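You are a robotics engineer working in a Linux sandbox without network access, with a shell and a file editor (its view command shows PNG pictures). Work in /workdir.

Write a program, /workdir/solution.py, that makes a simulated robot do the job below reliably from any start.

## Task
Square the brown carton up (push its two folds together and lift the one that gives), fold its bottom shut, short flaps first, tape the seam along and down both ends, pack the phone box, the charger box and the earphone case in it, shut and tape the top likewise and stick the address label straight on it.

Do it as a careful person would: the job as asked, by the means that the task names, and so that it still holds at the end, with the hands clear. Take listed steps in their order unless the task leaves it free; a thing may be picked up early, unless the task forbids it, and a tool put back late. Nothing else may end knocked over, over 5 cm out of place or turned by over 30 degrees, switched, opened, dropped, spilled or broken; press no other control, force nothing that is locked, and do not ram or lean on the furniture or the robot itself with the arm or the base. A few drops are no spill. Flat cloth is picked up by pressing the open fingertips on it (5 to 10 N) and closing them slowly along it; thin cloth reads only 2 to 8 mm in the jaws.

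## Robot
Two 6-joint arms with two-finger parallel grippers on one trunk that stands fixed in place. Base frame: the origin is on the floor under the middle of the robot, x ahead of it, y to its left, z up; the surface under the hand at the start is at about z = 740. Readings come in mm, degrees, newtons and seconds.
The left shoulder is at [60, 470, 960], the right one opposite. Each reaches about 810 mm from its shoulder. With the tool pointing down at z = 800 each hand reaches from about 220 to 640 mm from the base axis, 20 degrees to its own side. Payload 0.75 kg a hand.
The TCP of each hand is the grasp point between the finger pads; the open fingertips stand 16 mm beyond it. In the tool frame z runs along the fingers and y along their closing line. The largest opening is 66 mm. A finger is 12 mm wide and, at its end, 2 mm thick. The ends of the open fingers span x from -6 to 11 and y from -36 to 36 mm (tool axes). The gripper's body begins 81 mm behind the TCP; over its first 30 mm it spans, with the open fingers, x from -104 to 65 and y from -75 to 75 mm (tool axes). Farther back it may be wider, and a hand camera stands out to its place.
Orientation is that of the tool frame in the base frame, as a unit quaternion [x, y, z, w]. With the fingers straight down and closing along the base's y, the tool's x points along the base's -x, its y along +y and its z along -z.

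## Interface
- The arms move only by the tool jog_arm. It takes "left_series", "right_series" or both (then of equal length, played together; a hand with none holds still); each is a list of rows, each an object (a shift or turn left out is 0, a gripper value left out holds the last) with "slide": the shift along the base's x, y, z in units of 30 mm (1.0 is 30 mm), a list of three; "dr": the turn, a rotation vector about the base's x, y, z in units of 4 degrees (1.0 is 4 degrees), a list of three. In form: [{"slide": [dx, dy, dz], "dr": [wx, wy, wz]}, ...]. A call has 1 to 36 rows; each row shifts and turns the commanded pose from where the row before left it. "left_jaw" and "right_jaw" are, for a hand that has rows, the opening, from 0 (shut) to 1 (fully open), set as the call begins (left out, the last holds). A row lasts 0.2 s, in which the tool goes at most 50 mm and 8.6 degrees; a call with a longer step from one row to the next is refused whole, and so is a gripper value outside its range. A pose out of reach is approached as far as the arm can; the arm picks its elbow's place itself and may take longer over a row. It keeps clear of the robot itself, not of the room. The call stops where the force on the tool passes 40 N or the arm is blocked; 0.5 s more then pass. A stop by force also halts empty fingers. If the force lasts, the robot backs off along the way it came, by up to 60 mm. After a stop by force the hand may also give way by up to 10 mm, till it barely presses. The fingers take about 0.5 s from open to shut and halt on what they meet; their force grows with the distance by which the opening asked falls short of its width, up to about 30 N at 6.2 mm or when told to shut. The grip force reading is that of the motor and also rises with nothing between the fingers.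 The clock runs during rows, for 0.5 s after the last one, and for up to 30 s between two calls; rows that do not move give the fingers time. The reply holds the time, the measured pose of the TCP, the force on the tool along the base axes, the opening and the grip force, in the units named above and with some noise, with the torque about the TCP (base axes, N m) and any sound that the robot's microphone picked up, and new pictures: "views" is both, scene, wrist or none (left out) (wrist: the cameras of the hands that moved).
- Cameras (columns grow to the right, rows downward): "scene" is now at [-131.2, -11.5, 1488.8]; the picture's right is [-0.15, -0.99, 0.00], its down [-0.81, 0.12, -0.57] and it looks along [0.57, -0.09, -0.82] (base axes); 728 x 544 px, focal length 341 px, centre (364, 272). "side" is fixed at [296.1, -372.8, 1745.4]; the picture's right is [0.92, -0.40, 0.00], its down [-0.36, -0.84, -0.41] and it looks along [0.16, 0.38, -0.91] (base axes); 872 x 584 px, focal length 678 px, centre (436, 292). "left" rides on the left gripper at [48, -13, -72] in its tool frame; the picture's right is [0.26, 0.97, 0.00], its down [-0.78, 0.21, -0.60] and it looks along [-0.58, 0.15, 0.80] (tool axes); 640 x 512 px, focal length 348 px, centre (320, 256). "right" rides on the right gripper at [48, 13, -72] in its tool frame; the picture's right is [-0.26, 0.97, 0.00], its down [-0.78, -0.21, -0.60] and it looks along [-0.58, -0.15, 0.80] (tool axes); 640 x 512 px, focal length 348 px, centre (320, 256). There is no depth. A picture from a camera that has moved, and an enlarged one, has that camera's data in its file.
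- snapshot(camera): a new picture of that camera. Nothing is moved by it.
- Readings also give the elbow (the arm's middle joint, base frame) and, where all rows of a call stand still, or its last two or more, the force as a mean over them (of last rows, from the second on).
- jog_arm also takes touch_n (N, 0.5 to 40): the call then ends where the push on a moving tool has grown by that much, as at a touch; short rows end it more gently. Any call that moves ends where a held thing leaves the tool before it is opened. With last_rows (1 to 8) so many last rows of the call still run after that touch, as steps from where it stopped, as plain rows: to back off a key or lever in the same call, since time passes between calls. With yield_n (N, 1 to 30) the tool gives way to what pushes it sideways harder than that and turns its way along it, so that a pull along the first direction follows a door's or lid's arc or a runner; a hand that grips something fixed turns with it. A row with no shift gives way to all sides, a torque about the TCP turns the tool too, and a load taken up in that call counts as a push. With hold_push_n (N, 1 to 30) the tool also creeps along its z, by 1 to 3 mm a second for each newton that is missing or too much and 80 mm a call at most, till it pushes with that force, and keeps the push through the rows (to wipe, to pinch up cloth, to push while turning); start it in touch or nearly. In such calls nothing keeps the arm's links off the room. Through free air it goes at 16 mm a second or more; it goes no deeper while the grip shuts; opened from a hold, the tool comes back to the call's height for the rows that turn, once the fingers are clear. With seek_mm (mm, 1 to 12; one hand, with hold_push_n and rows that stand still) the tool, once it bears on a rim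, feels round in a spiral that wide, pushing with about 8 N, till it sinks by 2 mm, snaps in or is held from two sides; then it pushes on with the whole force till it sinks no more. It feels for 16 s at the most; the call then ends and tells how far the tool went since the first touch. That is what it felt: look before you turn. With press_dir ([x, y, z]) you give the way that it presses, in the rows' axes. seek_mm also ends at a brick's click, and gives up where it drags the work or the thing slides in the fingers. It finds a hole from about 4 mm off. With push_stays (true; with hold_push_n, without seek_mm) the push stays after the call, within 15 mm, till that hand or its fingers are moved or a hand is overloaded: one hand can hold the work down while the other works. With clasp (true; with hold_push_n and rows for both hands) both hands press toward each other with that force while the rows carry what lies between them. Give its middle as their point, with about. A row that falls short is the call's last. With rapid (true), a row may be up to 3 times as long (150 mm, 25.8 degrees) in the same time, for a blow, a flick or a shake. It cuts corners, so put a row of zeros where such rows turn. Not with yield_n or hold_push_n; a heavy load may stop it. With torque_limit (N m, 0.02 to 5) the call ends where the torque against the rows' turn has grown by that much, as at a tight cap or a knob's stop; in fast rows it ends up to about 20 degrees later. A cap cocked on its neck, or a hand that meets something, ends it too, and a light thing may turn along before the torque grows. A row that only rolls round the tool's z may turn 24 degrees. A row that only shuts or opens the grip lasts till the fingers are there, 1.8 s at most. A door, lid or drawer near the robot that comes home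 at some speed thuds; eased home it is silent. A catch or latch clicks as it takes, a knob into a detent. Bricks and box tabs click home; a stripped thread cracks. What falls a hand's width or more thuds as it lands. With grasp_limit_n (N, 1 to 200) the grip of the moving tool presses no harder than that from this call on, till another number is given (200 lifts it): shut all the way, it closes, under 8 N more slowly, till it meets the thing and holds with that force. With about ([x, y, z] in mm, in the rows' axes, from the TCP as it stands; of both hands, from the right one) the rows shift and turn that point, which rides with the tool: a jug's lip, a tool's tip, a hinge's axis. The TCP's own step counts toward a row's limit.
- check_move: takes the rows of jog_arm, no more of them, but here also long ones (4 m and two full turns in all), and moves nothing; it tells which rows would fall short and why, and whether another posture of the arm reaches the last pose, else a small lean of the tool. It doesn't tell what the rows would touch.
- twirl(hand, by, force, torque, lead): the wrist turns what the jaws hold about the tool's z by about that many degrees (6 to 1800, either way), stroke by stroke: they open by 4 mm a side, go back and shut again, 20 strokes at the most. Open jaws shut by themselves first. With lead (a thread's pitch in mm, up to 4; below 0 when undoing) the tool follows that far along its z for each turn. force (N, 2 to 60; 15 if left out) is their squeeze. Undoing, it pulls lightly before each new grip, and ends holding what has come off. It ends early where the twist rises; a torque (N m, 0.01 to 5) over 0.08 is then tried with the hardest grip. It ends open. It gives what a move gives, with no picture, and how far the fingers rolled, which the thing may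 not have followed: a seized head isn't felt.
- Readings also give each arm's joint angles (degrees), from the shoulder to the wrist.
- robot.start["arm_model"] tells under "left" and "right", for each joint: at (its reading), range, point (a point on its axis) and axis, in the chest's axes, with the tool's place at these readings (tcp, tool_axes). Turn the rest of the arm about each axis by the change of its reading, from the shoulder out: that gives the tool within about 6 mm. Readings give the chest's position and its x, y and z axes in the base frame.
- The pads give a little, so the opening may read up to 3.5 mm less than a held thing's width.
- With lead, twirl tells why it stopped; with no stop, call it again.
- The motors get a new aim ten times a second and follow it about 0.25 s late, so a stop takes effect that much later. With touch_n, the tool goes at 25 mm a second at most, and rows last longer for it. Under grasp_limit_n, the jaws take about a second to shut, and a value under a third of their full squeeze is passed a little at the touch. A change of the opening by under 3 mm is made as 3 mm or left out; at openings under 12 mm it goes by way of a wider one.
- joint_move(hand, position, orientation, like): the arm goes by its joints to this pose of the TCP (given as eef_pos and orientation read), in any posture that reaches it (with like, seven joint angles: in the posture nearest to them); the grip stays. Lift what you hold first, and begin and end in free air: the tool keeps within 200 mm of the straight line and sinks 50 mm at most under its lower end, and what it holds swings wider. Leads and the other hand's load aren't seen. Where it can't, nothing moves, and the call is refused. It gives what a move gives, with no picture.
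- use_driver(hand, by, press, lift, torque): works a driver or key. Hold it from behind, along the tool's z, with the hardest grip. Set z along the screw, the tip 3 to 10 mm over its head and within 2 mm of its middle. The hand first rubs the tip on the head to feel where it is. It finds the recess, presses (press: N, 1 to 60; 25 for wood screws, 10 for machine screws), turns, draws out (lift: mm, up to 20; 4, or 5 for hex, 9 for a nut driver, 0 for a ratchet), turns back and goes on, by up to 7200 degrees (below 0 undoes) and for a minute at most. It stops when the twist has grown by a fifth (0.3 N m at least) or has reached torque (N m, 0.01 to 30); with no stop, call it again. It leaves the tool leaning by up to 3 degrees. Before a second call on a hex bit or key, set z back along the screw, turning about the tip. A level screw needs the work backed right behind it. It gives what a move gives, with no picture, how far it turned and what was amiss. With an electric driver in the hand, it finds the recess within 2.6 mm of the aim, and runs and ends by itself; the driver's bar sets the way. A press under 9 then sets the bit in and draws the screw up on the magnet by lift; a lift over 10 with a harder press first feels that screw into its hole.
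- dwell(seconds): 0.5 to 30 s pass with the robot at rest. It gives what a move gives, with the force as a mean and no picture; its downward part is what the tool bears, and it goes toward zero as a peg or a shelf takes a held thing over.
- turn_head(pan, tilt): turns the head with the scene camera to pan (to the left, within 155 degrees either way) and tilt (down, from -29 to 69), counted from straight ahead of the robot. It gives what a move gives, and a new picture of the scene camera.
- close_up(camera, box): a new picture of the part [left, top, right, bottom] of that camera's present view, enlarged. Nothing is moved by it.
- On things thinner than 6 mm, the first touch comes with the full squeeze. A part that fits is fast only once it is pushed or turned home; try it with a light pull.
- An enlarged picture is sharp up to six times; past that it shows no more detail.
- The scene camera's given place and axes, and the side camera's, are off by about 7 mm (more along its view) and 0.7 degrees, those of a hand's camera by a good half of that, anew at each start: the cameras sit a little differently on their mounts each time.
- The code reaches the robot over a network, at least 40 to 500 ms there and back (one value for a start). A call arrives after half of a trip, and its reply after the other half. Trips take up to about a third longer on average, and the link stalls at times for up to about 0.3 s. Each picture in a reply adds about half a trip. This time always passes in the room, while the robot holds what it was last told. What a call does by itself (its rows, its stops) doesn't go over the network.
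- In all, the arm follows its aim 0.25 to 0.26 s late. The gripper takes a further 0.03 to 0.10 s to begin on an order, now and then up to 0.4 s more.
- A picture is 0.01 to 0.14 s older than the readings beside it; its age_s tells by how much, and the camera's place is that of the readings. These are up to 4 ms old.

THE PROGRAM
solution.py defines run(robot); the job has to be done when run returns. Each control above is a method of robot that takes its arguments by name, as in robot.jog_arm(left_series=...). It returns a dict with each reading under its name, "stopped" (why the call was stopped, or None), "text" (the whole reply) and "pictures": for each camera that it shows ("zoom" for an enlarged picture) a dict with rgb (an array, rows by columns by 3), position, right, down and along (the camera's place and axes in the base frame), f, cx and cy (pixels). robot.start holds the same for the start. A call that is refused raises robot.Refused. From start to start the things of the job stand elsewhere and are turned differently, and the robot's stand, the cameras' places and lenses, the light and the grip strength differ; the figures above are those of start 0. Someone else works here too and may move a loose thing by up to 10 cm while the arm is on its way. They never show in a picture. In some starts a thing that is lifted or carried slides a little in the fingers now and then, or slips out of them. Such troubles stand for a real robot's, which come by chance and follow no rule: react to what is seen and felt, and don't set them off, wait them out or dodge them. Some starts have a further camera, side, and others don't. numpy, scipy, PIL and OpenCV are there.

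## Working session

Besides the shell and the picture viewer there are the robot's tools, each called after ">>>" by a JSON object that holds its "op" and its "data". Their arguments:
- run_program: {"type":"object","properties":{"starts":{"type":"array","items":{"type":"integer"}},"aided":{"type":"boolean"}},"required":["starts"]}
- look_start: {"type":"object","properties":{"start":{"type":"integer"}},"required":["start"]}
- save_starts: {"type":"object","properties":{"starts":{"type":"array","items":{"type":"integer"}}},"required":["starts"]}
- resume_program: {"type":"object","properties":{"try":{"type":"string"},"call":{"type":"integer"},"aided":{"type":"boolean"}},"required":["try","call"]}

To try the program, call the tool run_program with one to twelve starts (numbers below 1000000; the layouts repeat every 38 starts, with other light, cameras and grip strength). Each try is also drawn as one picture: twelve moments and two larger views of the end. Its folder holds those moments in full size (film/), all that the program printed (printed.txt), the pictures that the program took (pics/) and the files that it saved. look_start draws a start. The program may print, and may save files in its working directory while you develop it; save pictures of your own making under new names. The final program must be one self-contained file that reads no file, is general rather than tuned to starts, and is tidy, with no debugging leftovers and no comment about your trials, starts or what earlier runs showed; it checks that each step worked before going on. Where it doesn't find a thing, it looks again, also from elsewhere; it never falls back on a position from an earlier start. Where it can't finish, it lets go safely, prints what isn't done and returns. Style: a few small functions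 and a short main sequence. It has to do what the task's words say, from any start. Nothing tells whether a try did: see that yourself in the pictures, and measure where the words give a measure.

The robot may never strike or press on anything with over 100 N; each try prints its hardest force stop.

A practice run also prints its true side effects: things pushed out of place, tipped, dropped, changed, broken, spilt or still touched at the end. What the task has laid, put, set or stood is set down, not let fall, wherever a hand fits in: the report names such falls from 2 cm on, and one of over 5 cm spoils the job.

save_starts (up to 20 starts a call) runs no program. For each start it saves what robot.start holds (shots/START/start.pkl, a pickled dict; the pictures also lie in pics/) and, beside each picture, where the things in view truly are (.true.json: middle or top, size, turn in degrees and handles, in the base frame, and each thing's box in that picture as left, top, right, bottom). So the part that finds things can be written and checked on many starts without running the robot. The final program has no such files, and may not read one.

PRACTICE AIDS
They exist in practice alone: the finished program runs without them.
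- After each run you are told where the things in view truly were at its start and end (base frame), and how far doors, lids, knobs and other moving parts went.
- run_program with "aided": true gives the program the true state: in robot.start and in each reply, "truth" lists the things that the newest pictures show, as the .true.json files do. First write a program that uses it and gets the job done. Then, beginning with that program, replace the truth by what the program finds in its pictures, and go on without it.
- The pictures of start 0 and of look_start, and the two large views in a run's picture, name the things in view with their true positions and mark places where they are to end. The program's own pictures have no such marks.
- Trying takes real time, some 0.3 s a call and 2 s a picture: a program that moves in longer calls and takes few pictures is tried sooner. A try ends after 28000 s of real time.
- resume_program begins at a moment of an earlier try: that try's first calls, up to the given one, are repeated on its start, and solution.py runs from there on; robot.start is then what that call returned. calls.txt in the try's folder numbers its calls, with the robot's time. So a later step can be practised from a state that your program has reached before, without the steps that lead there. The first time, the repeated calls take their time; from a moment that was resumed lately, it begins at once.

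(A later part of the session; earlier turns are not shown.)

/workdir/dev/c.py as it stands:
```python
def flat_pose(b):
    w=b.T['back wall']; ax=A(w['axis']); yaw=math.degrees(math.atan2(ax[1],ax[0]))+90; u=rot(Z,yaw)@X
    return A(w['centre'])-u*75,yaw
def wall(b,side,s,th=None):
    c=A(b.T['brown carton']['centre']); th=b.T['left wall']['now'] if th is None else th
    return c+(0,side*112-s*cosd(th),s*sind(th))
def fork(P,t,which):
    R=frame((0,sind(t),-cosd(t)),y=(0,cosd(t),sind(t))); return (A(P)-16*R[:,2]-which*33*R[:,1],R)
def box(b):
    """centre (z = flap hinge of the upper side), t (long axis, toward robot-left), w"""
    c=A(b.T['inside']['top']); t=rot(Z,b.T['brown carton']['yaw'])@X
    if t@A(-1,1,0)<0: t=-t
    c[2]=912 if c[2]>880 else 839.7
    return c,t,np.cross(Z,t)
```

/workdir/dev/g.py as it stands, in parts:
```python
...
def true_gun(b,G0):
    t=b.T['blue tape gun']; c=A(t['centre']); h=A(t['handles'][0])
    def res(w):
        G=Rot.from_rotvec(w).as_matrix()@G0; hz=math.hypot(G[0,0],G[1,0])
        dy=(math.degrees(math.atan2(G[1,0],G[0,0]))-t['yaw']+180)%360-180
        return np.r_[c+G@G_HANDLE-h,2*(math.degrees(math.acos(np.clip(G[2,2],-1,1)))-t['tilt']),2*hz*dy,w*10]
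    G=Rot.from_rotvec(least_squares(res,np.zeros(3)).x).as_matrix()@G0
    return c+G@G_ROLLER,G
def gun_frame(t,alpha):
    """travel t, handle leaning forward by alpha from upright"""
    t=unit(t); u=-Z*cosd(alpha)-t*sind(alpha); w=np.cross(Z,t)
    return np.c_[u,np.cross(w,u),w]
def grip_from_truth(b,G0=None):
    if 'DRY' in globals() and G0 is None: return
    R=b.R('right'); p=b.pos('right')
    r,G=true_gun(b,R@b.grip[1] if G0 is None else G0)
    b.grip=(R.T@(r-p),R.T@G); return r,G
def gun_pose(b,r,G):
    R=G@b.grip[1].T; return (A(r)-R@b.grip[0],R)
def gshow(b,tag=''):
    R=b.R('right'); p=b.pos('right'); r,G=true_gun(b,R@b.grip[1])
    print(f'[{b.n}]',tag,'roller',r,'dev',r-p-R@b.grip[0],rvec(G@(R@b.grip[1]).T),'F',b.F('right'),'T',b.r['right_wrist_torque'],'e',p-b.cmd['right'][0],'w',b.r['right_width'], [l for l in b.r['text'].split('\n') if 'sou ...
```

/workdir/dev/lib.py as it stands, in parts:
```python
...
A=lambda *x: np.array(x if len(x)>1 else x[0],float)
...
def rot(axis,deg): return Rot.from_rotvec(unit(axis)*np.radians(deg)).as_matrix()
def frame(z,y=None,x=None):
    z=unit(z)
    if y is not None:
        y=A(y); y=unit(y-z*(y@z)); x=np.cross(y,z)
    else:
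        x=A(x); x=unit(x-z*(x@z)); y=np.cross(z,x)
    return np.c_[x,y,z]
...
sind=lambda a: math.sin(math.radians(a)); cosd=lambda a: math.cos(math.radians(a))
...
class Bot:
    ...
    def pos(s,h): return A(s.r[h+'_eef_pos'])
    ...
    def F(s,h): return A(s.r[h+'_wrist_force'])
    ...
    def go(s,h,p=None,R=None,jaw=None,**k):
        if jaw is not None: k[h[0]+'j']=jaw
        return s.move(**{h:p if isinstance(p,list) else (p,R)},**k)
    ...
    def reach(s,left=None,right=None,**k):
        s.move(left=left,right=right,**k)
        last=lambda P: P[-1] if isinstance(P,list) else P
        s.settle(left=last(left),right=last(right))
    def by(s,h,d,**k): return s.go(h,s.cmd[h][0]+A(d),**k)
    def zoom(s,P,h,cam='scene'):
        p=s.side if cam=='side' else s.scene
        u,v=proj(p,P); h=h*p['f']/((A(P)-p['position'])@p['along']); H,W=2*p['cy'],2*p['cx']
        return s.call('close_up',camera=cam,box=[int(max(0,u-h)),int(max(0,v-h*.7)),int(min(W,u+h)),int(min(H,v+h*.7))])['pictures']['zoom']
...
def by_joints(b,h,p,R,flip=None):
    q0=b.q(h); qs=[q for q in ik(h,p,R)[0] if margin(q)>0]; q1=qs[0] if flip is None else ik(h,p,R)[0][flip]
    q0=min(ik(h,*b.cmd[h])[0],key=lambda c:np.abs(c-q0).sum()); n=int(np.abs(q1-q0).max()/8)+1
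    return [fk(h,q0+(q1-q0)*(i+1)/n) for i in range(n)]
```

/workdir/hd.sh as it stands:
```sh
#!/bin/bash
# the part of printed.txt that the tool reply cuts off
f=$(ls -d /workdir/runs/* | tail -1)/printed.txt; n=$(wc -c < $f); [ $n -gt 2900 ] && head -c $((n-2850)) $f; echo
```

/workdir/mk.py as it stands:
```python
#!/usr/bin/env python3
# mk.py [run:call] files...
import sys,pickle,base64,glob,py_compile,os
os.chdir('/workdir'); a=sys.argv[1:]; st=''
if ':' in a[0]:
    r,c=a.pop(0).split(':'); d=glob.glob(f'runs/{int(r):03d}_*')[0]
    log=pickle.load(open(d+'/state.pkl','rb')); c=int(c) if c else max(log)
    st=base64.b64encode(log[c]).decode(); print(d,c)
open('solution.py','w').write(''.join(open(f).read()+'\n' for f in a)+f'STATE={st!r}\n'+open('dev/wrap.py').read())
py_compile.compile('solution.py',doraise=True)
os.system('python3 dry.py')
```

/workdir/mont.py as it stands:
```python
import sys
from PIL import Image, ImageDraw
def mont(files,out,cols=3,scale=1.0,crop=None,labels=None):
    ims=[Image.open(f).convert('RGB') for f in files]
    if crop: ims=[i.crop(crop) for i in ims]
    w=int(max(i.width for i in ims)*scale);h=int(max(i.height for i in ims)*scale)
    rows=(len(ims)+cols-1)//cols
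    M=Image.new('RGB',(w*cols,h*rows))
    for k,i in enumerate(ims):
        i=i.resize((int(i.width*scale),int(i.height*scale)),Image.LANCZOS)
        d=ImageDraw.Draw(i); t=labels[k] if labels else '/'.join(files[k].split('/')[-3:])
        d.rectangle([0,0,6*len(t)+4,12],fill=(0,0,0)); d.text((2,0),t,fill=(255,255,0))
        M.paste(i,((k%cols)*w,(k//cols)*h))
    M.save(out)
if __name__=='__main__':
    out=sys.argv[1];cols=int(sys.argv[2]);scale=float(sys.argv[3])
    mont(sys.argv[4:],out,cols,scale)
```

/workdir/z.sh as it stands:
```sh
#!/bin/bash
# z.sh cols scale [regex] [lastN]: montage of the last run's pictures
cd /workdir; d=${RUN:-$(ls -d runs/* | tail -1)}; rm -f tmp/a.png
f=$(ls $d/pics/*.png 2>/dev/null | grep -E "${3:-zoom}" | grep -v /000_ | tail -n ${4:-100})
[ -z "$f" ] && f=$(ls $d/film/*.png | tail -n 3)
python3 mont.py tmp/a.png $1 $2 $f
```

View /workdir/tmp/a.png

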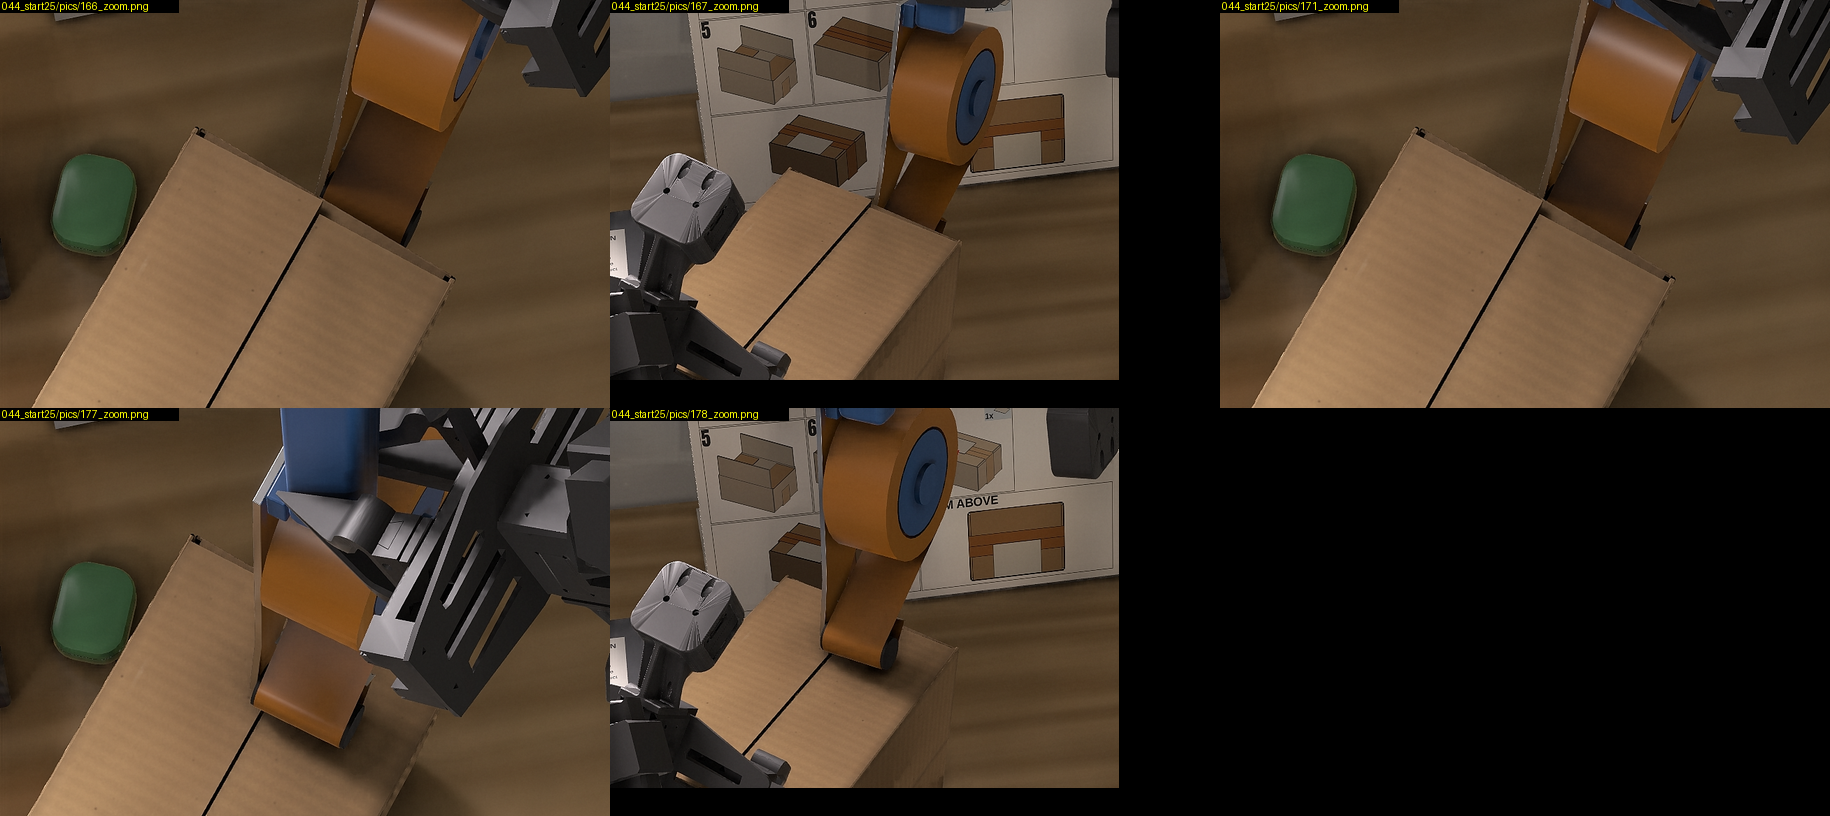

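```bash
cd /workdir; cat >> dev/g.py <<'E'
def place_roller(b,r,G,n=3):
    """truth feedback in free air"""
    for i in range(n):
        off=b.cmd['right'][0]-b.pos('right'); dR=b.cmd['right'][1]@b.R('right').T
        grip_from_truth(b); p,R=gun_pose(b,r,G); b.go('right',p+off,dR@R,v=15,w=4)
    grip_from_truth(b)
    return b.cmd['right'][0]-b.pos('right'),b.cmd['right'][1]@b.R('right').T
def gsee(b,tag,c,t):
    r,G=true_gun(b,b.R('right')@b.grip[1]); B=np.c_[t,np.cross(Z,t),Z]
    print(b.n,tag,'r',B.T@(r-c),'axis',(B.T@G[:,2]*57.3).round(),'al',round(math.degrees(math.atan2(-G[:,0]@t,-G[2,0]))),'F',(B.T@b.F('right')).round(),'e',(B.T@(b.pos('right')-b.cmd['right'][0])).round(),'box',(B.T@(A(b.T['inside']['top'])-c))[:2].round(),b.T['front bottom flap']['now'],b.T['back bottom flap']['now'],[k for k in b.T if 'tape' in k and 'gun' not in k] or '')
E
cat > dev/e20.py <<'E'
def main(b):
    c,t,w=box(b); c[2]=916; V=c-t*80
    def Q(d,z,al):
        p,R=gun_pose(b,c+t*d+Z*z,gun_frame(t,al)); return p+off,dR@R
    b.by('left',(0,0,-10)); b.by('right',(0,0,30))
    off,dR=place_roller(b,c-t*90+Z*30,gun_frame(t,0)); gsee(b,'over',c,t); b.zoom(V,150)
    for z in (10,0,-12): b.go('right',*Q(-90,z,0),v=5); gsee(b,z,c,t)
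    for d in (-60,-30): b.go('right',*Q(d,-12,0),v=5); gsee(b,d,c,t)
    b.zoom(V,150);b.go('right',*Q(-30,60,0),v=5); gsee(b,'up',c,t); b.zoom(V,150)
E
./mk.py 44: dev/lib.py dev/c.py dev/s.py dev/g.py dev/e20.py
```

```text
dry done
runs/044_start25 131
```

>>> {"op": "resume_program", "data": {"try": "044_start25", "call": 131, "aided": true}}

```text
start 25: the program ran to its end; ended at 338 s after 14 calls; force stops 0; side effects: post carton back bottom is still touched; post carton front bottom is still touched; post gun is still touched; picture: runs/045_start25/film.png
truly, at the start (base frame, mm): brown carton middle [430.0, -145.0, 742.0], turned -90.0 degrees; phone box middle [320.0, 80.0, 757.0], turned -88.0 degrees; brown carton inside top [388.0, -145.0, 818.0], turned -90.0 degrees; charger box middle [396.0, 152.0, 757.0], turned 4.0 degrees; earphone case middle [604.0, -40.0, 752.0], turned -114.0 degrees; address label middle [585.0, 80.0, 815.0], turned -90.0 degrees; brown carton back wall middle [430.0, -295.0, 751.0], turned to 178.0 degrees (shut 90.0, open 0.0); brown carton back top flap middle [516.0, -295.0, 751.0], turned to 0.0 degrees (shut 90.0, open 0.0); brown carton back bottom flap middle [344.0, -295.0, 751.0], turned to 0.0 degrees (shut 90.0, open 0.0); brown carton front top flap middle [516.0, -145.0, 742.0], turned to 0.0 degrees (shut 90.0, open 0.0); brown carton left wall middle [430.0, -110.0, 748.0], turned to 2.0 degrees (shut 90.0, open 0.0); brown carton left top flap middle [512.0, -110.0, 748.0], turned to 0.0 degrees (shut 90.0, open 0.0); brown carton front bottom flap middle [344.0, -145.0, 742.0], turned to 0.0 degrees (shut 90.0, open 0.0); brown carton left bottom flap middle [348.0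, -110.0, 748.0], turned to 0.0 degrees (shut 90.0, open 0.0); blue tape gun middle [464.0, -543.0, 769.0], turned 5.0 degrees; yellow test lead middle [325.0, 336.0, 743.0]
truly, at the end (base frame, mm): brown carton middle [393.0, -139.0, 864.0], turned -41.0 degrees; phone box middle [306.0, 128.0, 757.0], turned -88.0 degrees; brown carton inside top [443.0, -81.0, 906.0], turned -41.0 degrees; charger box middle [396.0, 152.0, 757.0], turned 4.0 degrees; earphone case middle [604.0, -40.0, 752.0], turned -114.0 degrees; address label middle [585.0, 80.0, 815.0], turned -90.0 degrees; brown carton left bottom flap middle [389.0, -36.0, 908.0], turned to 90.0 degrees (shut 90.0, open 0.0); brown carton left wall middle [361.0, -10.0, 864.0], turned to 87.4 degrees (shut 90.0, open 0.0); blue tape gun middle [502.0, -137.0, 1137.0], turned 13.0 degrees; brown carton front bottom flap middle [418.0, -110.0, 912.0], turned to 90.3 degrees (shut 90.0, open 0.0); brown carton back bottom flap middle [473.0, -56.0, 912.0], turned to 90.2 degrees (shut 90.0, open 0.0); brown carton back wall middle [498.0, -27.0, 864.0], turned to 92.6 degrees (shut 90.0, open 0.0); brown carton left top flap middle [361.0, -10.0, 782.0], turned to -0.2 degrees (shut 90.0, open 0.0); brown carton right bottom flap middle [502.0, -130.0, 908.0], turned to 90.0 degrees (shut 90.0, open 0.0); brown carton front top flap middle [393.0, -139.0, 778.0], turned to 0.4 degrees (shut 90.0, open 0.0); brown carton right wall middle [530.0, -156.0, 864.0], turned to 87.4 degrees (shut 90.0, open 0.0)
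truly, parts that move: brown carton back wall turns from 90 (shut) to 0 (open) degrees: 178 at the start, 92.6 to 178 on the way, 92.6 at the end; brown carton back top flap turns from 90 (shut) to 0 (open) degrees: 0 at the start, 0 to 2.7 on the way, 2.7 at the end; brown carton back bottom flap turns from 90 (shut) to 0 (open) degrees: 0 at the start, 0 to 90.2 on the way, 90.2 at the end; brown carton front top flap turns from 90 (shut) to 0 (open) degrees: 0 at the start, 0 to 1.1 on the way, 0.4 at the end; brown carton left wall turns from 90 (shut) to 0 (open) degrees: 2 at the start, 2 to 87.4 on the way, 87.4 at the end; brown carton left top flap turns from 90 (shut) to 0 (open) degrees: 0 at the start, -0.2 to 0 on the way, -0.2 at the end; brown carton front bottom flap turns from 90 (shut) to 0 (open) degrees: 0 at the start, 0 to 90.3 on the way, 90.3 at the end; brown carton left bottom flap turns from 90 (shut) to 0 (open) degrees: 0 at the start, 0 to 90 on the way, 90 at the end
136 over r [-86.2   1.4  23.1] axis [ 1. 57.  1.] al -1 F [-1. -4. -9.] e [ -1. -12. -30.] box [0. 0.] 90.3 90.2 
138 10 r [-92.9  -3.6  18. ] axis [ 1. 57. -1.] al 1 F [ -6. -14.  -0.] e [ -1. -12. -22.] box [0. 0.] 90.3 90.2 
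139 0 r [-90.7  -0.9  10.2] axis [-0. 57. -1.] al 0 F [ -5. -14.  -0.] e [ -1. -10. -20.] box [0. 0.] 90.3 90.2 
TEXT 140 heard: rip
140 -12 r [-91.5  -2.6  10.5] axis [ 1. 57. -2.] al 0 F [ -4. -10.   4.] e [-2. -8. -8.] box [0. 0.] 90.3 90.2 
TEXT 141 heard: rip
141 -60 r [-69.   -3.2   9.7] axis [-0. 57. -2.] al 1 F [ -5. -10.   3.] e [-6. -8. -8.] box [0. 0.] 90.3 90.2 
TEXT 142 heard: rip
142 -30 r [-37.   -4.    9.7] axis [ 1. 57. -2.] al 1 F [ -5. -11.   4.] e [-4. -9. -7.] box [0. 0.] 90.3 90.2 
TEXT 144 heard: rip
144 up r [-34.5  -0.8  78.5] axis [ 0. 57. -2.] al 1 F [  3.  10. -10.] e [ -0.  -6. -11.] box [-1.  1.] 90.3 90.2
```

```bash
cd /workdir; ./hd.sh; ./z.sh 3 0.55
```

```text
(no output)
```

View /workdir/tmp/a.png

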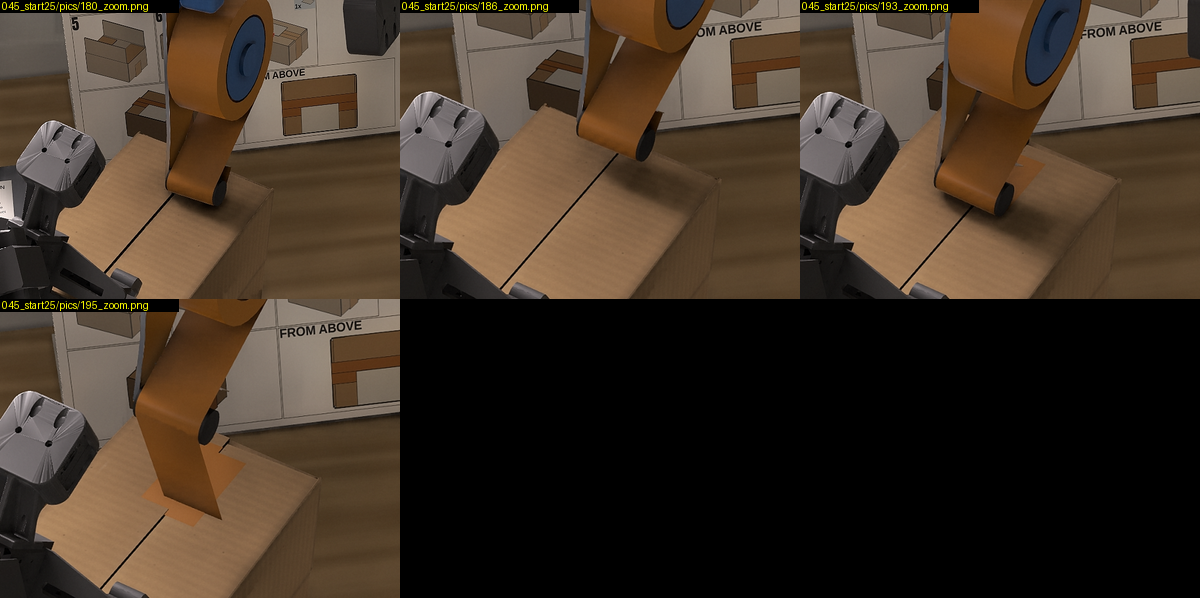

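```bash
cd /workdir
cat > dev/e20.py <<'E'
def main(b):
    c,t,w=box(b); c[2]=916; V=c-t*60
    off=b.cmd['right'][0]-b.pos('right'); dR=b.cmd['right'][1]@b.R('right').T
    def Q(d,z,al):
        p,R=gun_pose(b,c+t*d+Z*z,gun_frame(t,al)); return p+off,dR@R
    for al in (-15,-30,-40,-50,-60): b.go('right',[Q(-35,10,al+5),Q(-35,10,al)],v=10,w=4); gsee(b,al,c,t)
    b.zoom(V,130)
    b.go('right',*Q(-25,15,-60),v=5); gsee(b,'pull',c,t)
    b.go('right',*Q(-10,60,-50),v=10); gsee(b,'up',c,t); b.zoom(V,130)
    b.by('left',(0,0,60),v=10); gsee(b,'left off',c,t); b.zoom(V,160)
E
./mk.py 45:143 dev/lib.py dev/c.py dev/s.py dev/g.py dev/e20.py
```

```text
dry done
runs/045_start25 143
```

>>> {"op": "resume_program", "data": {"try": "045_start25", "call": 143, "aided": true}}

```text
start 25: the program ran to its end; ended at 351 s after 11 calls; force stops 0; side effects: post gun is still touched; picture: runs/046_start25/film.png
truly, at the start (base frame, mm): brown carton middle [430.0, -145.0, 742.0], turned -90.0 degrees; phone box middle [320.0, 80.0, 757.0], turned -88.0 degrees; brown carton inside top [388.0, -145.0, 818.0], turned -90.0 degrees; charger box middle [396.0, 152.0, 757.0], turned 4.0 degrees; earphone case middle [604.0, -40.0, 752.0], turned -114.0 degrees; address label middle [585.0, 80.0, 815.0], turned -90.0 degrees; brown carton back wall middle [430.0, -295.0, 751.0], turned to 178.0 degrees (shut 90.0, open 0.0); brown carton back top flap middle [516.0, -295.0, 751.0], turned to 0.0 degrees (shut 90.0, open 0.0); brown carton back bottom flap middle [344.0, -295.0, 751.0], turned to 0.0 degrees (shut 90.0, open 0.0); brown carton front top flap middle [516.0, -145.0, 742.0], turned to 0.0 degrees (shut 90.0, open 0.0); brown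 carton left wall middle [430.0, -110.0, 748.0], turned to 2.0 degrees (shut 90.0, open 0.0); brown carton left top flap middle [512.0, -110.0, 748.0], turned to 0.0 degrees (shut 90.0, open 0.0); brown carton front bottom flap middle [344.0, -145.0, 742.0], turned to 0.0 degrees (shut 90.0, open 0.0); brown carton left bottom flap middle [348.0, -110.0, 748.0], turned to 0.0 degrees (shut 90.0, open 0.0); blue tape gun middle [464.0, -543.0, 769.0], turned 5.0 degrees; yellow test lead middle [325.0, 336.0, 743.0]
truly, at the end (base frame, mm): brown carton middle [389.0, -136.0, 864.0], turned -42.0 degrees; phone box middle [306.0, 128.0, 757.0], turned -88.0 degrees; brown carton inside top [440.0, -78.0, 906.0], turned -42.0 degrees; charger box middle [396.0, 152.0, 757.0], turned 4.0 degrees; earphone case middle [604.0, -40.0, 752.0], turned -114.0 degrees; address label middle [585.0, 80.0, 815.0], turned -90.0 degrees; brown carton left bottom flap middle [387.0, -33.0, 908.0], turned to 90.0 degrees (shut 90.0, open 0.0); blue tape gun middle [557.0, -182.0, 1015.0], turned 141.0 degrees; brown carton left wall middle [359.0, -6.0, 864.0], turned to 87.4 degrees (shut 90.0, open 0.0); brown carton front bottom flap middle [415.0, -107.0, 912.0], turned to 90.3 degrees (shut 90.0, open 0.0); brown carton back bottom flap middle [471.0, -54.0, 912.0], turned to 90.3 degrees (shut 90.0, open 0.0); brown carton back wall middle [496.0, -25.0, 864.0], turned to 92.6 degrees (shut 90.0, open 0.0); brown carton right bottom flap middle [499.0, -128.0, 908.0], turned to 90.0 degrees (shut 90.0, open 0.0); brown carton left top flap middle [359.0, -6.0, 782.0], turned to -0.2 degrees (shut 90.0, open 0.0); brown carton front top flap middle [389.0, -136.0, 778.0],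 turned to 0.2 degrees (shut 90.0, open 0.0); brown carton right wall middle [526.0, -155.0, 864.0], turned to 87.4 degrees (shut 90.0, open 0.0)
truly, parts that move: brown carton back wall turns from 90 (shut) to 0 (open) degrees: 178 at the start, 92.6 to 178 on the way, 92.6 at the end; brown carton back top flap turns from 90 (shut) to 0 (open) degrees: 0 at the start, 0 to 0 on the way, 0 at the end; brown carton back bottom flap turns from 90 (shut) to 0 (open) degrees: 0 at the start, 0 to 90.3 on the way, 90.3 at the end; brown carton front top flap turns from 90 (shut) to 0 (open) degrees: 0 at the start, 0 to 0.2 on the way, 0.2 at the end; brown carton left wall turns from 90 (shut) to 0 (open) degrees: 2 at the start, 2 to 87.4 on the way, 87.4 at the end; brown carton left top flap turns from 90 (shut) to 0 (open) degrees: 0 at the start, -0.2 to 0 on the way, -0.2 at the end; brown carton front bottom flap turns from 90 (shut) to 0 (open) degrees: 0 at the start, 0 to 90.3 on the way, 90.3 at the end; brown carton left bottom flap turns from 90 (shut) to 0 (open) degrees: 0 at the start, 0 to 90 on the way, 90 at the end
TEXT 144 heard: rip
144 -15 r [-34.7   7.3  10. ] axis [-2. 57.  0.] al -14 F [ 6.  9. -7.] e [-1. -4. -7.] box [0. 0.] 90.3 90.2 
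145 -30 r [-35.1   8.4   9.6] axis [-1. 57. -0.] al -29 F [ 7. 10. -5.] e [-1. -1. -9.] box [0. 0.] 90.3 90.2 
146 -40 r [-34.1   8.8   9. ] axis [-1. 57.  0.] al -39 F [ 8.  9. -5.] e [ 0. -2. -8.] box [0. 0.] 90.3 90.2 
147 -50 r [-37.8   8.5  15.5] axis [-1. 57. -1.] al -49 F [ 7.  8. -1.] e [-3. -1. -3.] box [0. 0.] 90.3 90.2 
148 -60 r [-48.    5.3  25.9] axis [ 1. 57. -2.] al -60 F [4. 7. 3.] e [-14.   2.   4.] box [0. 0.] 90.3 90.3 
150 pull r [-48.2   6.   27.5] axis [ 1. 57. -2.] al -61 F [-14.  -8.   2.] e [-26.   3.  -3.] box [0. 0.] 90.3 90.3 
151 up r [-11.3   8.2  44.2] axis [-2. 57.  0.] al -50 F [-3. -4. -9.] e [ -4.  -7. -28.] box [0. 0.] 90.3 90.3 
153 left off r [-12.3   7.1  46.3] axis [-2. 57.  0.] al -50 F [-4. -6. -8.] e [ -4.  -7. -25.] box [4. 0.] 90.3 90.3
```

```bash
cd /workdir; ./hd.sh; ./z.sh 3 0.55 zoom 3
```

```text
(no output)
```

View /workdir/tmp/a.png

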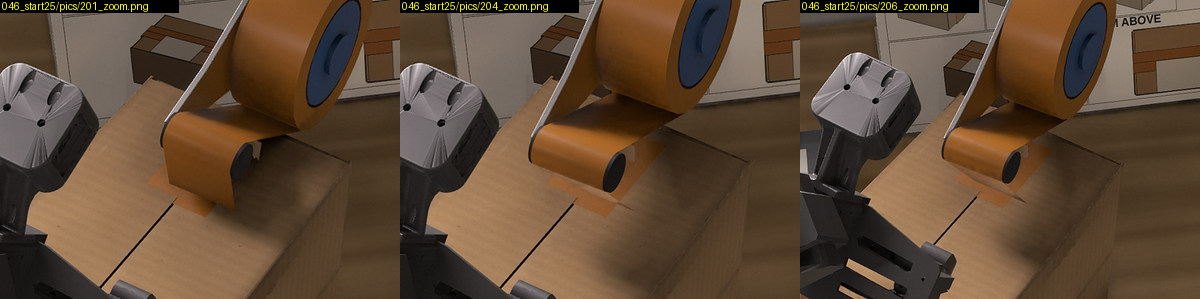

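```bash
cd /workdir; cat > dev/e20.py <<'E'
def main(b):
    c,t,w=box(b); c[2]=916; V=c-t*40
    b.zoom(V,90,'side')
    for i in range(3): b.by('right',(0,0,25),v=10); gsee(b,'up',c,t); print(b.r['text'][-200:])
    b.zoom(V,130); b.zoom(V,130,'side')
E
./mk.py 46: dev/lib.py dev/c.py dev/s.py dev/g.py dev/e20.py
```

```text
dry done
runs/046_start25 154
```

>>> {"op": "resume_program", "data": {"try": "046_start25", "call": 154, "aided": true}}

```text
start 25: the program ran to its end; ended at 357 s after 6 calls; force stops 0; side effects: post gun is still touched; picture: runs/047_start25/film.png
truly, at the start (base frame, mm): brown carton middle [430.0, -145.0, 742.0], turned -90.0 degrees; phone box middle [320.0, 80.0, 757.0], turned -88.0 degrees; brown carton inside top [388.0, -145.0, 818.0], turned -90.0 degrees; charger box middle [396.0, 152.0, 757.0], turned 4.0 degrees; earphone case middle [604.0, -40.0, 752.0], turned -114.0 degrees; address label middle [585.0, 80.0, 815.0], turned -90.0 degrees; brown carton back wall middle [430.0, -295.0, 751.0], turned to 178.0 degrees (shut 90.0, open 0.0); brown carton back top flap middle [516.0, -295.0, 751.0], turned to 0.0 degrees (shut 90.0, open 0.0); brown carton back bottom flap middle [344.0, -295.0, 751.0], turned to 0.0 degrees (shut 90.0, open 0.0); brown carton front top flap middle [516.0, -145.0, 742.0], turned to 0.0 degrees (shut 90.0, open 0.0); brown carton left wall middle [430.0, -110.0, 748.0], turned to 2.0 degrees (shut 90.0, open 0.0); brown carton left top flap middle [512.0, -110.0, 748.0], turned to 0.0 degrees (shut 90.0, open 0.0); brown carton front bottom flap middle [344.0, -145.0, 742.0], turned to 0.0 degrees (shut 90.0, open 0.0); brown carton left bottom flap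 middle [348.0, -110.0, 748.0], turned to 0.0 degrees (shut 90.0, open 0.0); blue tape gun middle [464.0, -543.0, 769.0], turned 5.0 degrees; yellow test lead middle [325.0, 336.0, 743.0]
truly, at the end (base frame, mm): brown carton middle [389.0, -136.0, 864.0], turned -42.0 degrees; phone box middle [306.0, 128.0, 757.0], turned -88.0 degrees; brown carton inside top [440.0, -78.0, 906.0], turned -42.0 degrees; charger box middle [396.0, 152.0, 757.0], turned 4.0 degrees; earphone case middle [604.0, -40.0, 752.0], turned -114.0 degrees; address label middle [585.0, 80.0, 815.0], turned -90.0 degrees; brown carton left bottom flap middle [387.0, -33.0, 908.0], turned to 90.0 degrees (shut 90.0, open 0.0); blue tape gun middle [560.0, -182.0, 1091.0], turned 141.0 degrees; brown carton left wall middle [359.0, -6.0, 864.0], turned to 87.4 degrees (shut 90.0, open 0.0); brown carton front bottom flap middle [415.0, -107.0, 912.0], turned to 90.3 degrees (shut 90.0, open 0.0); brown carton back bottom flap middle [471.0, -54.0, 912.0], turned to 90.3 degrees (shut 90.0, open 0.0); brown carton back wall middle [496.0, -25.0, 864.0], turned to 92.6 degrees (shut 90.0, open 0.0); brown carton right bottom flap middle [499.0, -128.0, 908.0], turned to 90.0 degrees (shut 90.0, open 0.0); brown carton left top flap middle [359.0, -6.0, 782.0], turned to -0.2 degrees (shut 90.0, open 0.0); brown carton front top flap middle [389.0, -136.0, 778.0], turned to 0.2 degrees (shut 90.0, open 0.0); brown carton right wall middle [526.0, -155.0, 864.0], turned to 87.4 degrees (shut 90.0, open 0.0)
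truly, parts that move: brown carton back wall turns from 90 (shut) to 0 (open) degrees: 178 at the start, 92.6 to 178 on the way, 92.6 at the end; brown carton back top flap turns from 90 (shut) to 0 (open) degrees: 0 at the start, 0 to 0 on the way, 0 at the end; brown carton back bottom flap turns from 90 (shut) to 0 (open) degrees: 0 at the start, 0 to 90.3 on the way, 90.3 at the end; brown carton front top flap turns from 90 (shut) to 0 (open) degrees: 0 at the start, 0 to 0.2 on the way, 0.2 at the end; brown carton left wall turns from 90 (shut) to 0 (open) degrees: 2 at the start, 2 to 87.4 on the way, 87.4 at the end; brown carton left top flap turns from 90 (shut) to 0 (open) degrees: 0 at the start, -0.2 to 0 on the way, -0.2 at the end; brown carton front bottom flap turns from 90 (shut) to 0 (open) degrees: 0 at the start, 0 to 90.3 on the way, 90.3 at the end; brown carton left bottom flap turns from 90 (shut) to 0 (open) degrees: 0 at the start, 0 to 90 on the way, 90 at the end
156 up r [-16.8   5.7  67.3] axis [-3. 57.  0.] al -50 F [ -2.  -4. -10.] e [ -4.  -8. -28.] box [0. 0.] 90.3 90.3 
right joints allow a turn about the tool's z of: [20.0, -320.0]
chest position: [-0.1, -0.1, 960.0]
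chest axes: [[1.0, 0.0, -0.0001], [0.0, 1.0, 0.0], [0.0001, 0.0, 1.0]]
head pan, tilt: [-10.1, 50.0]
157 up r [-17.5   4.1  91.3] axis [-2. 57.  1.] al -50 F [ -3.  -3. -10.] e [ -6. -10. -29.] box [0. 0.] 90.3 90.3 
right joints allow a turn about the tool's z of: [20.0, -330.0]
chest position: [-0.1, -0.1, 960.0]
chest axes: [[1.0, 0.0, -0.0001], [0.0, 1.0, 0.0], [0.0001, 0.0, 1.0]]
head pan, tilt: [-10.1, 50.0]
TEXT 158 heard: snap
158 up r [-18.6   4.4 121.4] axis [-3. 57.  0.] al -49 F [ 1.  1. -9.] e [ -6. -10. -23.] box [0. 0.] 90.3 90.3 
 allow a turn about the tool's z of: [10.0, -330.0]
chest position: [-0.1, -0.1, 960.0]
chest axes: [[1.0, 0.0, -0.0001], [0.0, 1.0, 0.0], [0.0001, 0.0, 1.0]]
head pan, tilt: [-10.1, 50.0]
heard: snap
```

```bash
cd /workdir; ./hd.sh; ./z.sh 3 0.55 zoom 3
```

```text
(no output)
```

View /workdir/tmp/a.png

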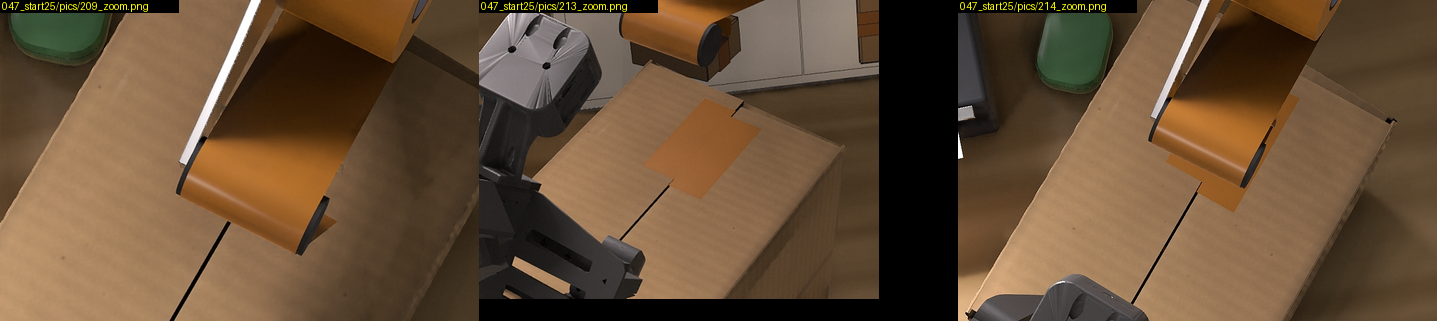

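```bash
cd /workdir
cat >> dev/g.py <<'E'
def pick_gun(b):
    g=b.T['blue tape gun']; u=rot(Z,g['yaw'])@X; v=np.cross(Z,u); a=30
    R=frame(-Z*cosd(a)+u*sind(a),y=-v); P=A(g['handles'][0])+u*35-Z*3
    b.go('right',by_joints(b,'right',P-R[:,2]*120+Z*40,R),jaw=1,w=8); b.go('right',P-R[:,2]*80)
    b.reach(right=(P,R),v=15); b.by('right',(0,0,0),jaw=0,rest=5)
    grip_from_truth(b,np.c_[u,v,Z]); b.pick=b.cmd['right']
    b.by('right',(0,0,60),v=8,rest=2); grip_from_truth(b); gshow(b,'lift')
    b.by('right',(0,30,150),v=15,rest=2); grip_from_truth(b)
E
cat > dev/e20.py <<'E'
def main(b):
    c,t,w=box(b); c[2]=916
    b.by('left',(0,0,-10)); pick_gun(b)
    def Q(d,z,al):
        p,R=gun_pose(b,c+t*d+Z*z,gun_frame(t,al)); return p+off,dR@R
    b.go('right',by_joints(b,'right',*gun_pose(b,c-t*200,gun_frame(t,-10))),v=20,w=7)
    off,dR=place_roller(b,c-t*150-Z*60,gun_frame(t,-10),4); gsee(b,'front',c,t)
    for d in (-128,-120,-112,-104,-96): b.go('right',*Q(d,-60,-10),v=5); gsee(b,d,c,t)
    for z in (-30,-5): b.go('right',*Q(-100,z,-10),v=5); gsee(b,z,c,t)
    b.go('right',*Q(-100,3,-5),v=5); gsee(b,'edge',c,t)
    b.go('right',*Q(-85,0,0),v=5); gsee(b,'edge',c,t)
    b.go('right',*Q(-60,-10,0),v=5); gsee(b,'top',c,t)
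    b.go('right',*Q(10,-10,0),v=8); gsee(b,'top',c,t); b.zoom(c,170); b.zoom(c-t*100,150,'side')
E
./mk.py 43:103 dev/lib.py dev/c.py dev/s.py dev/g.py dev/e20.py
```

```text
dry done
runs/043_start25 103
```

>>> {"op": "resume_program", "data": {"try": "043_start25", "call": 103, "aided": true}}

```text
start 25: the program ran to its end; ended at 333 s after 30 calls; force stops 0; side effects: post carton back bottom is still touched; post carton front bottom is still touched; post gun is still touched; picture: runs/048_start25/film.png
truly, at the start (base frame, mm): brown carton middle [430.0, -145.0, 742.0], turned -90.0 degrees; phone box middle [320.0, 80.0, 757.0], turned -88.0 degrees; brown carton inside top [388.0, -145.0, 818.0], turned -90.0 degrees; charger box middle [396.0, 152.0, 757.0], turned 4.0 degrees; earphone case middle [604.0, -40.0, 752.0], turned -114.0 degrees; address label middle [585.0, 80.0, 815.0], turned -90.0 degrees; brown carton back wall middle [430.0, -295.0, 751.0], turned to 178.0 degrees (shut 90.0, open 0.0); brown carton back top flap middle [516.0, -295.0, 751.0], turned to 0.0 degrees (shut 90.0, open 0.0); brown carton back bottom flap middle [344.0, -295.0, 751.0], turned to 0.0 degrees (shut 90.0, open 0.0); brown carton front top flap middle [516.0, -145.0, 742.0], turned to 0.0 degrees (shut 90.0, open 0.0); brown carton left wall middle [430.0, -110.0, 748.0], turned to 2.0 degrees (shut 90.0, open 0.0); brown carton left top flap middle [512.0, -110.0, 748.0], turned to 0.0 degrees (shut 90.0, open 0.0); brown carton front bottom flap middle [344.0, -145.0, 742.0], turned to 0.0 degrees (shut 90.0, open 0.0); brown carton left bottom flap middle [348.0, -110.0, 748.0], turned to 0.0 degrees (shut 90.0,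 open 0.0); blue tape gun middle [464.0, -543.0, 769.0], turned 5.0 degrees; yellow test lead middle [325.0, 336.0, 743.0]
truly, at the end (base frame, mm): brown carton middle [378.0, -130.0, 864.0], turned -40.0 degrees; phone box middle [306.0, 128.0, 757.0], turned -88.0 degrees; brown carton inside top [427.0, -71.0, 906.0], turned -40.0 degrees; charger box middle [396.0, 152.0, 757.0], turned 4.0 degrees; earphone case middle [604.0, -40.0, 752.0], turned -114.0 degrees; address label middle [585.0, 80.0, 815.0], turned -90.0 degrees; brown carton left bottom flap middle [371.0, -23.0, 908.0], turned to 90.0 degrees (shut 90.0, open 0.0); brown carton front bottom flap middle [403.0, -100.0, 912.0], turned to 90.3 degrees (shut 90.0, open 0.0); brown carton back bottom flap middle [452.0, -40.0, 912.0], turned to 90.3 degrees (shut 90.0, open 0.0); blue tape gun middle [512.0, -147.0, 1071.0], turned -43.0 degrees; brown carton left wall middle [342.0, 2.0, 864.0], turned to 90.3 degrees (shut 90.0, open 0.0); brown carton back wall middle [476.0, -11.0, 864.0], turned to 89.7 degrees (shut 90.0, open 0.0); brown carton right bottom flap middle [483.0, -118.0, 908.0], turned to 90.0 degrees (shut 90.0, open 0.0); brown carton left top flap middle [342.0, 2.0, 781.0], turned to -0.2 degrees (shut 90.0, open 0.0); brown carton front top flap middle [379.0, -129.0, 778.0], turned to 1.6 degrees (shut 90.0, open 0.0); brown carton back top flap middle [476.0, -12.0, 778.0], turned to 0.6 degrees (shut 90.0, open 0.0)
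truly, parts that move: brown carton back wall turns from 90 (shut) to 0 (open) degrees: 178 at the start, 89.7 to 178 on the way, 89.7 at the end; brown carton back top flap turns from 90 (shut) to 0 (open) degrees: 0 at the start, 0 to 2.2 on the way, 0.6 at the end; brown carton back bottom flap turns from 90 (shut) to 0 (open) degrees: 0 at the start, -10.1 to 90.3 on the way, 90.3 at the end; brown carton front top flap turns from 90 (shut) to 0 (open) degrees: 0 at the start, 0 to 1.6 on the way, 1.6 at the end; brown carton left wall turns from 90 (shut) to 0 (open) degrees: 2 at the start, 2 to 90.3 on the way, 90.3 at the end; brown carton left top flap turns from 90 (shut) to 0 (open) degrees: 0 at the start, -0.2 to 0 on the way, -0.2 at the end; brown carton front bottom flap turns from 90 (shut) to 0 (open) degrees: 0 at the start, -1.4 to 90.4 on the way, 90.3 at the end; brown carton left bottom flap turns from 90 (shut) to 0 (open) degrees: 0 at the start, 0 to 93.9 on the way, 90 at the end
[113] lift roller [ 600.6 -566.2  799.3] dev [0.  0.  0.1] [-0.1 -0.   0. ] F [  1.8  -0.3 -10.3] T [-0.29, 0.21, -0.14] e [-5.5  5.9 -7.2] w 21.7 
120 front r [-146.8    0.9  -58.8] axis [ 0. 57. -0.] al -11 F [-5. -7. -6.] e [ -2.  -6. -22.] box [0. 0.] 90.3 90.1 
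121 -128 r [-130.8    2.3  -60.3] axis [-2. 57.  0.] al -10 F [-10. -13.  -6.] e [ -5.  -7. -23.] box [0. 0.] 90.3 90.1 
122 -120 r [-132.4    2.7  -62.5] axis [-0. 57.  0.] al -9 F [-10. -12.  -5.] e [-10.  -5. -23.] box [0. 0.] 90.3 90.1 
123 -112 r [-130.5    4.7  -62. ] axis [-1. 57. -0.] al -8 F [-10. -13.  -5.] e [-15.  -3. -22.] box [0. 0.] 90.3 90.1 
124 -104 r [-129.5    5.   -61. ] axis [ 1. 57. -0.] al -7 F [-11. -13.  -5.] e [-19.  -1. -20.] box [0. 0.] 90.3 90.1 
125 -96 r [-130.4    5.7  -62.5] axis [ 0. 57. -0.] al -6 F [-12. -12.  -4.] e [-23.   0. -20.] box [0. 0.] 90.3 90.1 
126 -30 r [-129.9    8.8  -42. ] axis [-2. 57.  0.] al -6 F [ -5.  -4. -10.] e [-17.  -1. -28.] box [0. 0.] 90.3 90.1 
127 -5 r [-129.6    6.3  -17.4] axis [-0. 57.  1.] al -6 F [ -5.  -4. -10.] e [-18.  -3. -29.] box [0. 0.] 90.3 90.1 
128 edge r [-125.5    2.     1. ] axis [-1. 57. -0.] al -2 F [-10. -13.  -2.] e [-16.  -5. -20.] box [0. 0.] 90.3 90.2 
TEXT 129 heard: rip
129 edge r [-126.2    3.2    1.5] axis [ 1. 57. -0.] al 5 F [-11. -12.  -1.] e [-25.  -4. -16.] box [0. 0.] 90.3 90.3 
130 top r [-125.5    2.5    1. ] axis [-1. 57. -1.] al 10 F [-10. -10.   3.] e [-33.  -2.  -5.] box [0. 0.] 90.3 90.3 
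131 top r [-99.6   7.5   4.9] axis [-4. 57.  2.] al 21 F [-11. -11.   3.] e [-37.  -5.  -4.] box [18.  1.] 90.3 90.3
```

```bash
cd /workdir; ./hd.sh; ./z.sh 3 0.55 zoom 2
```

```text
(no output)
```

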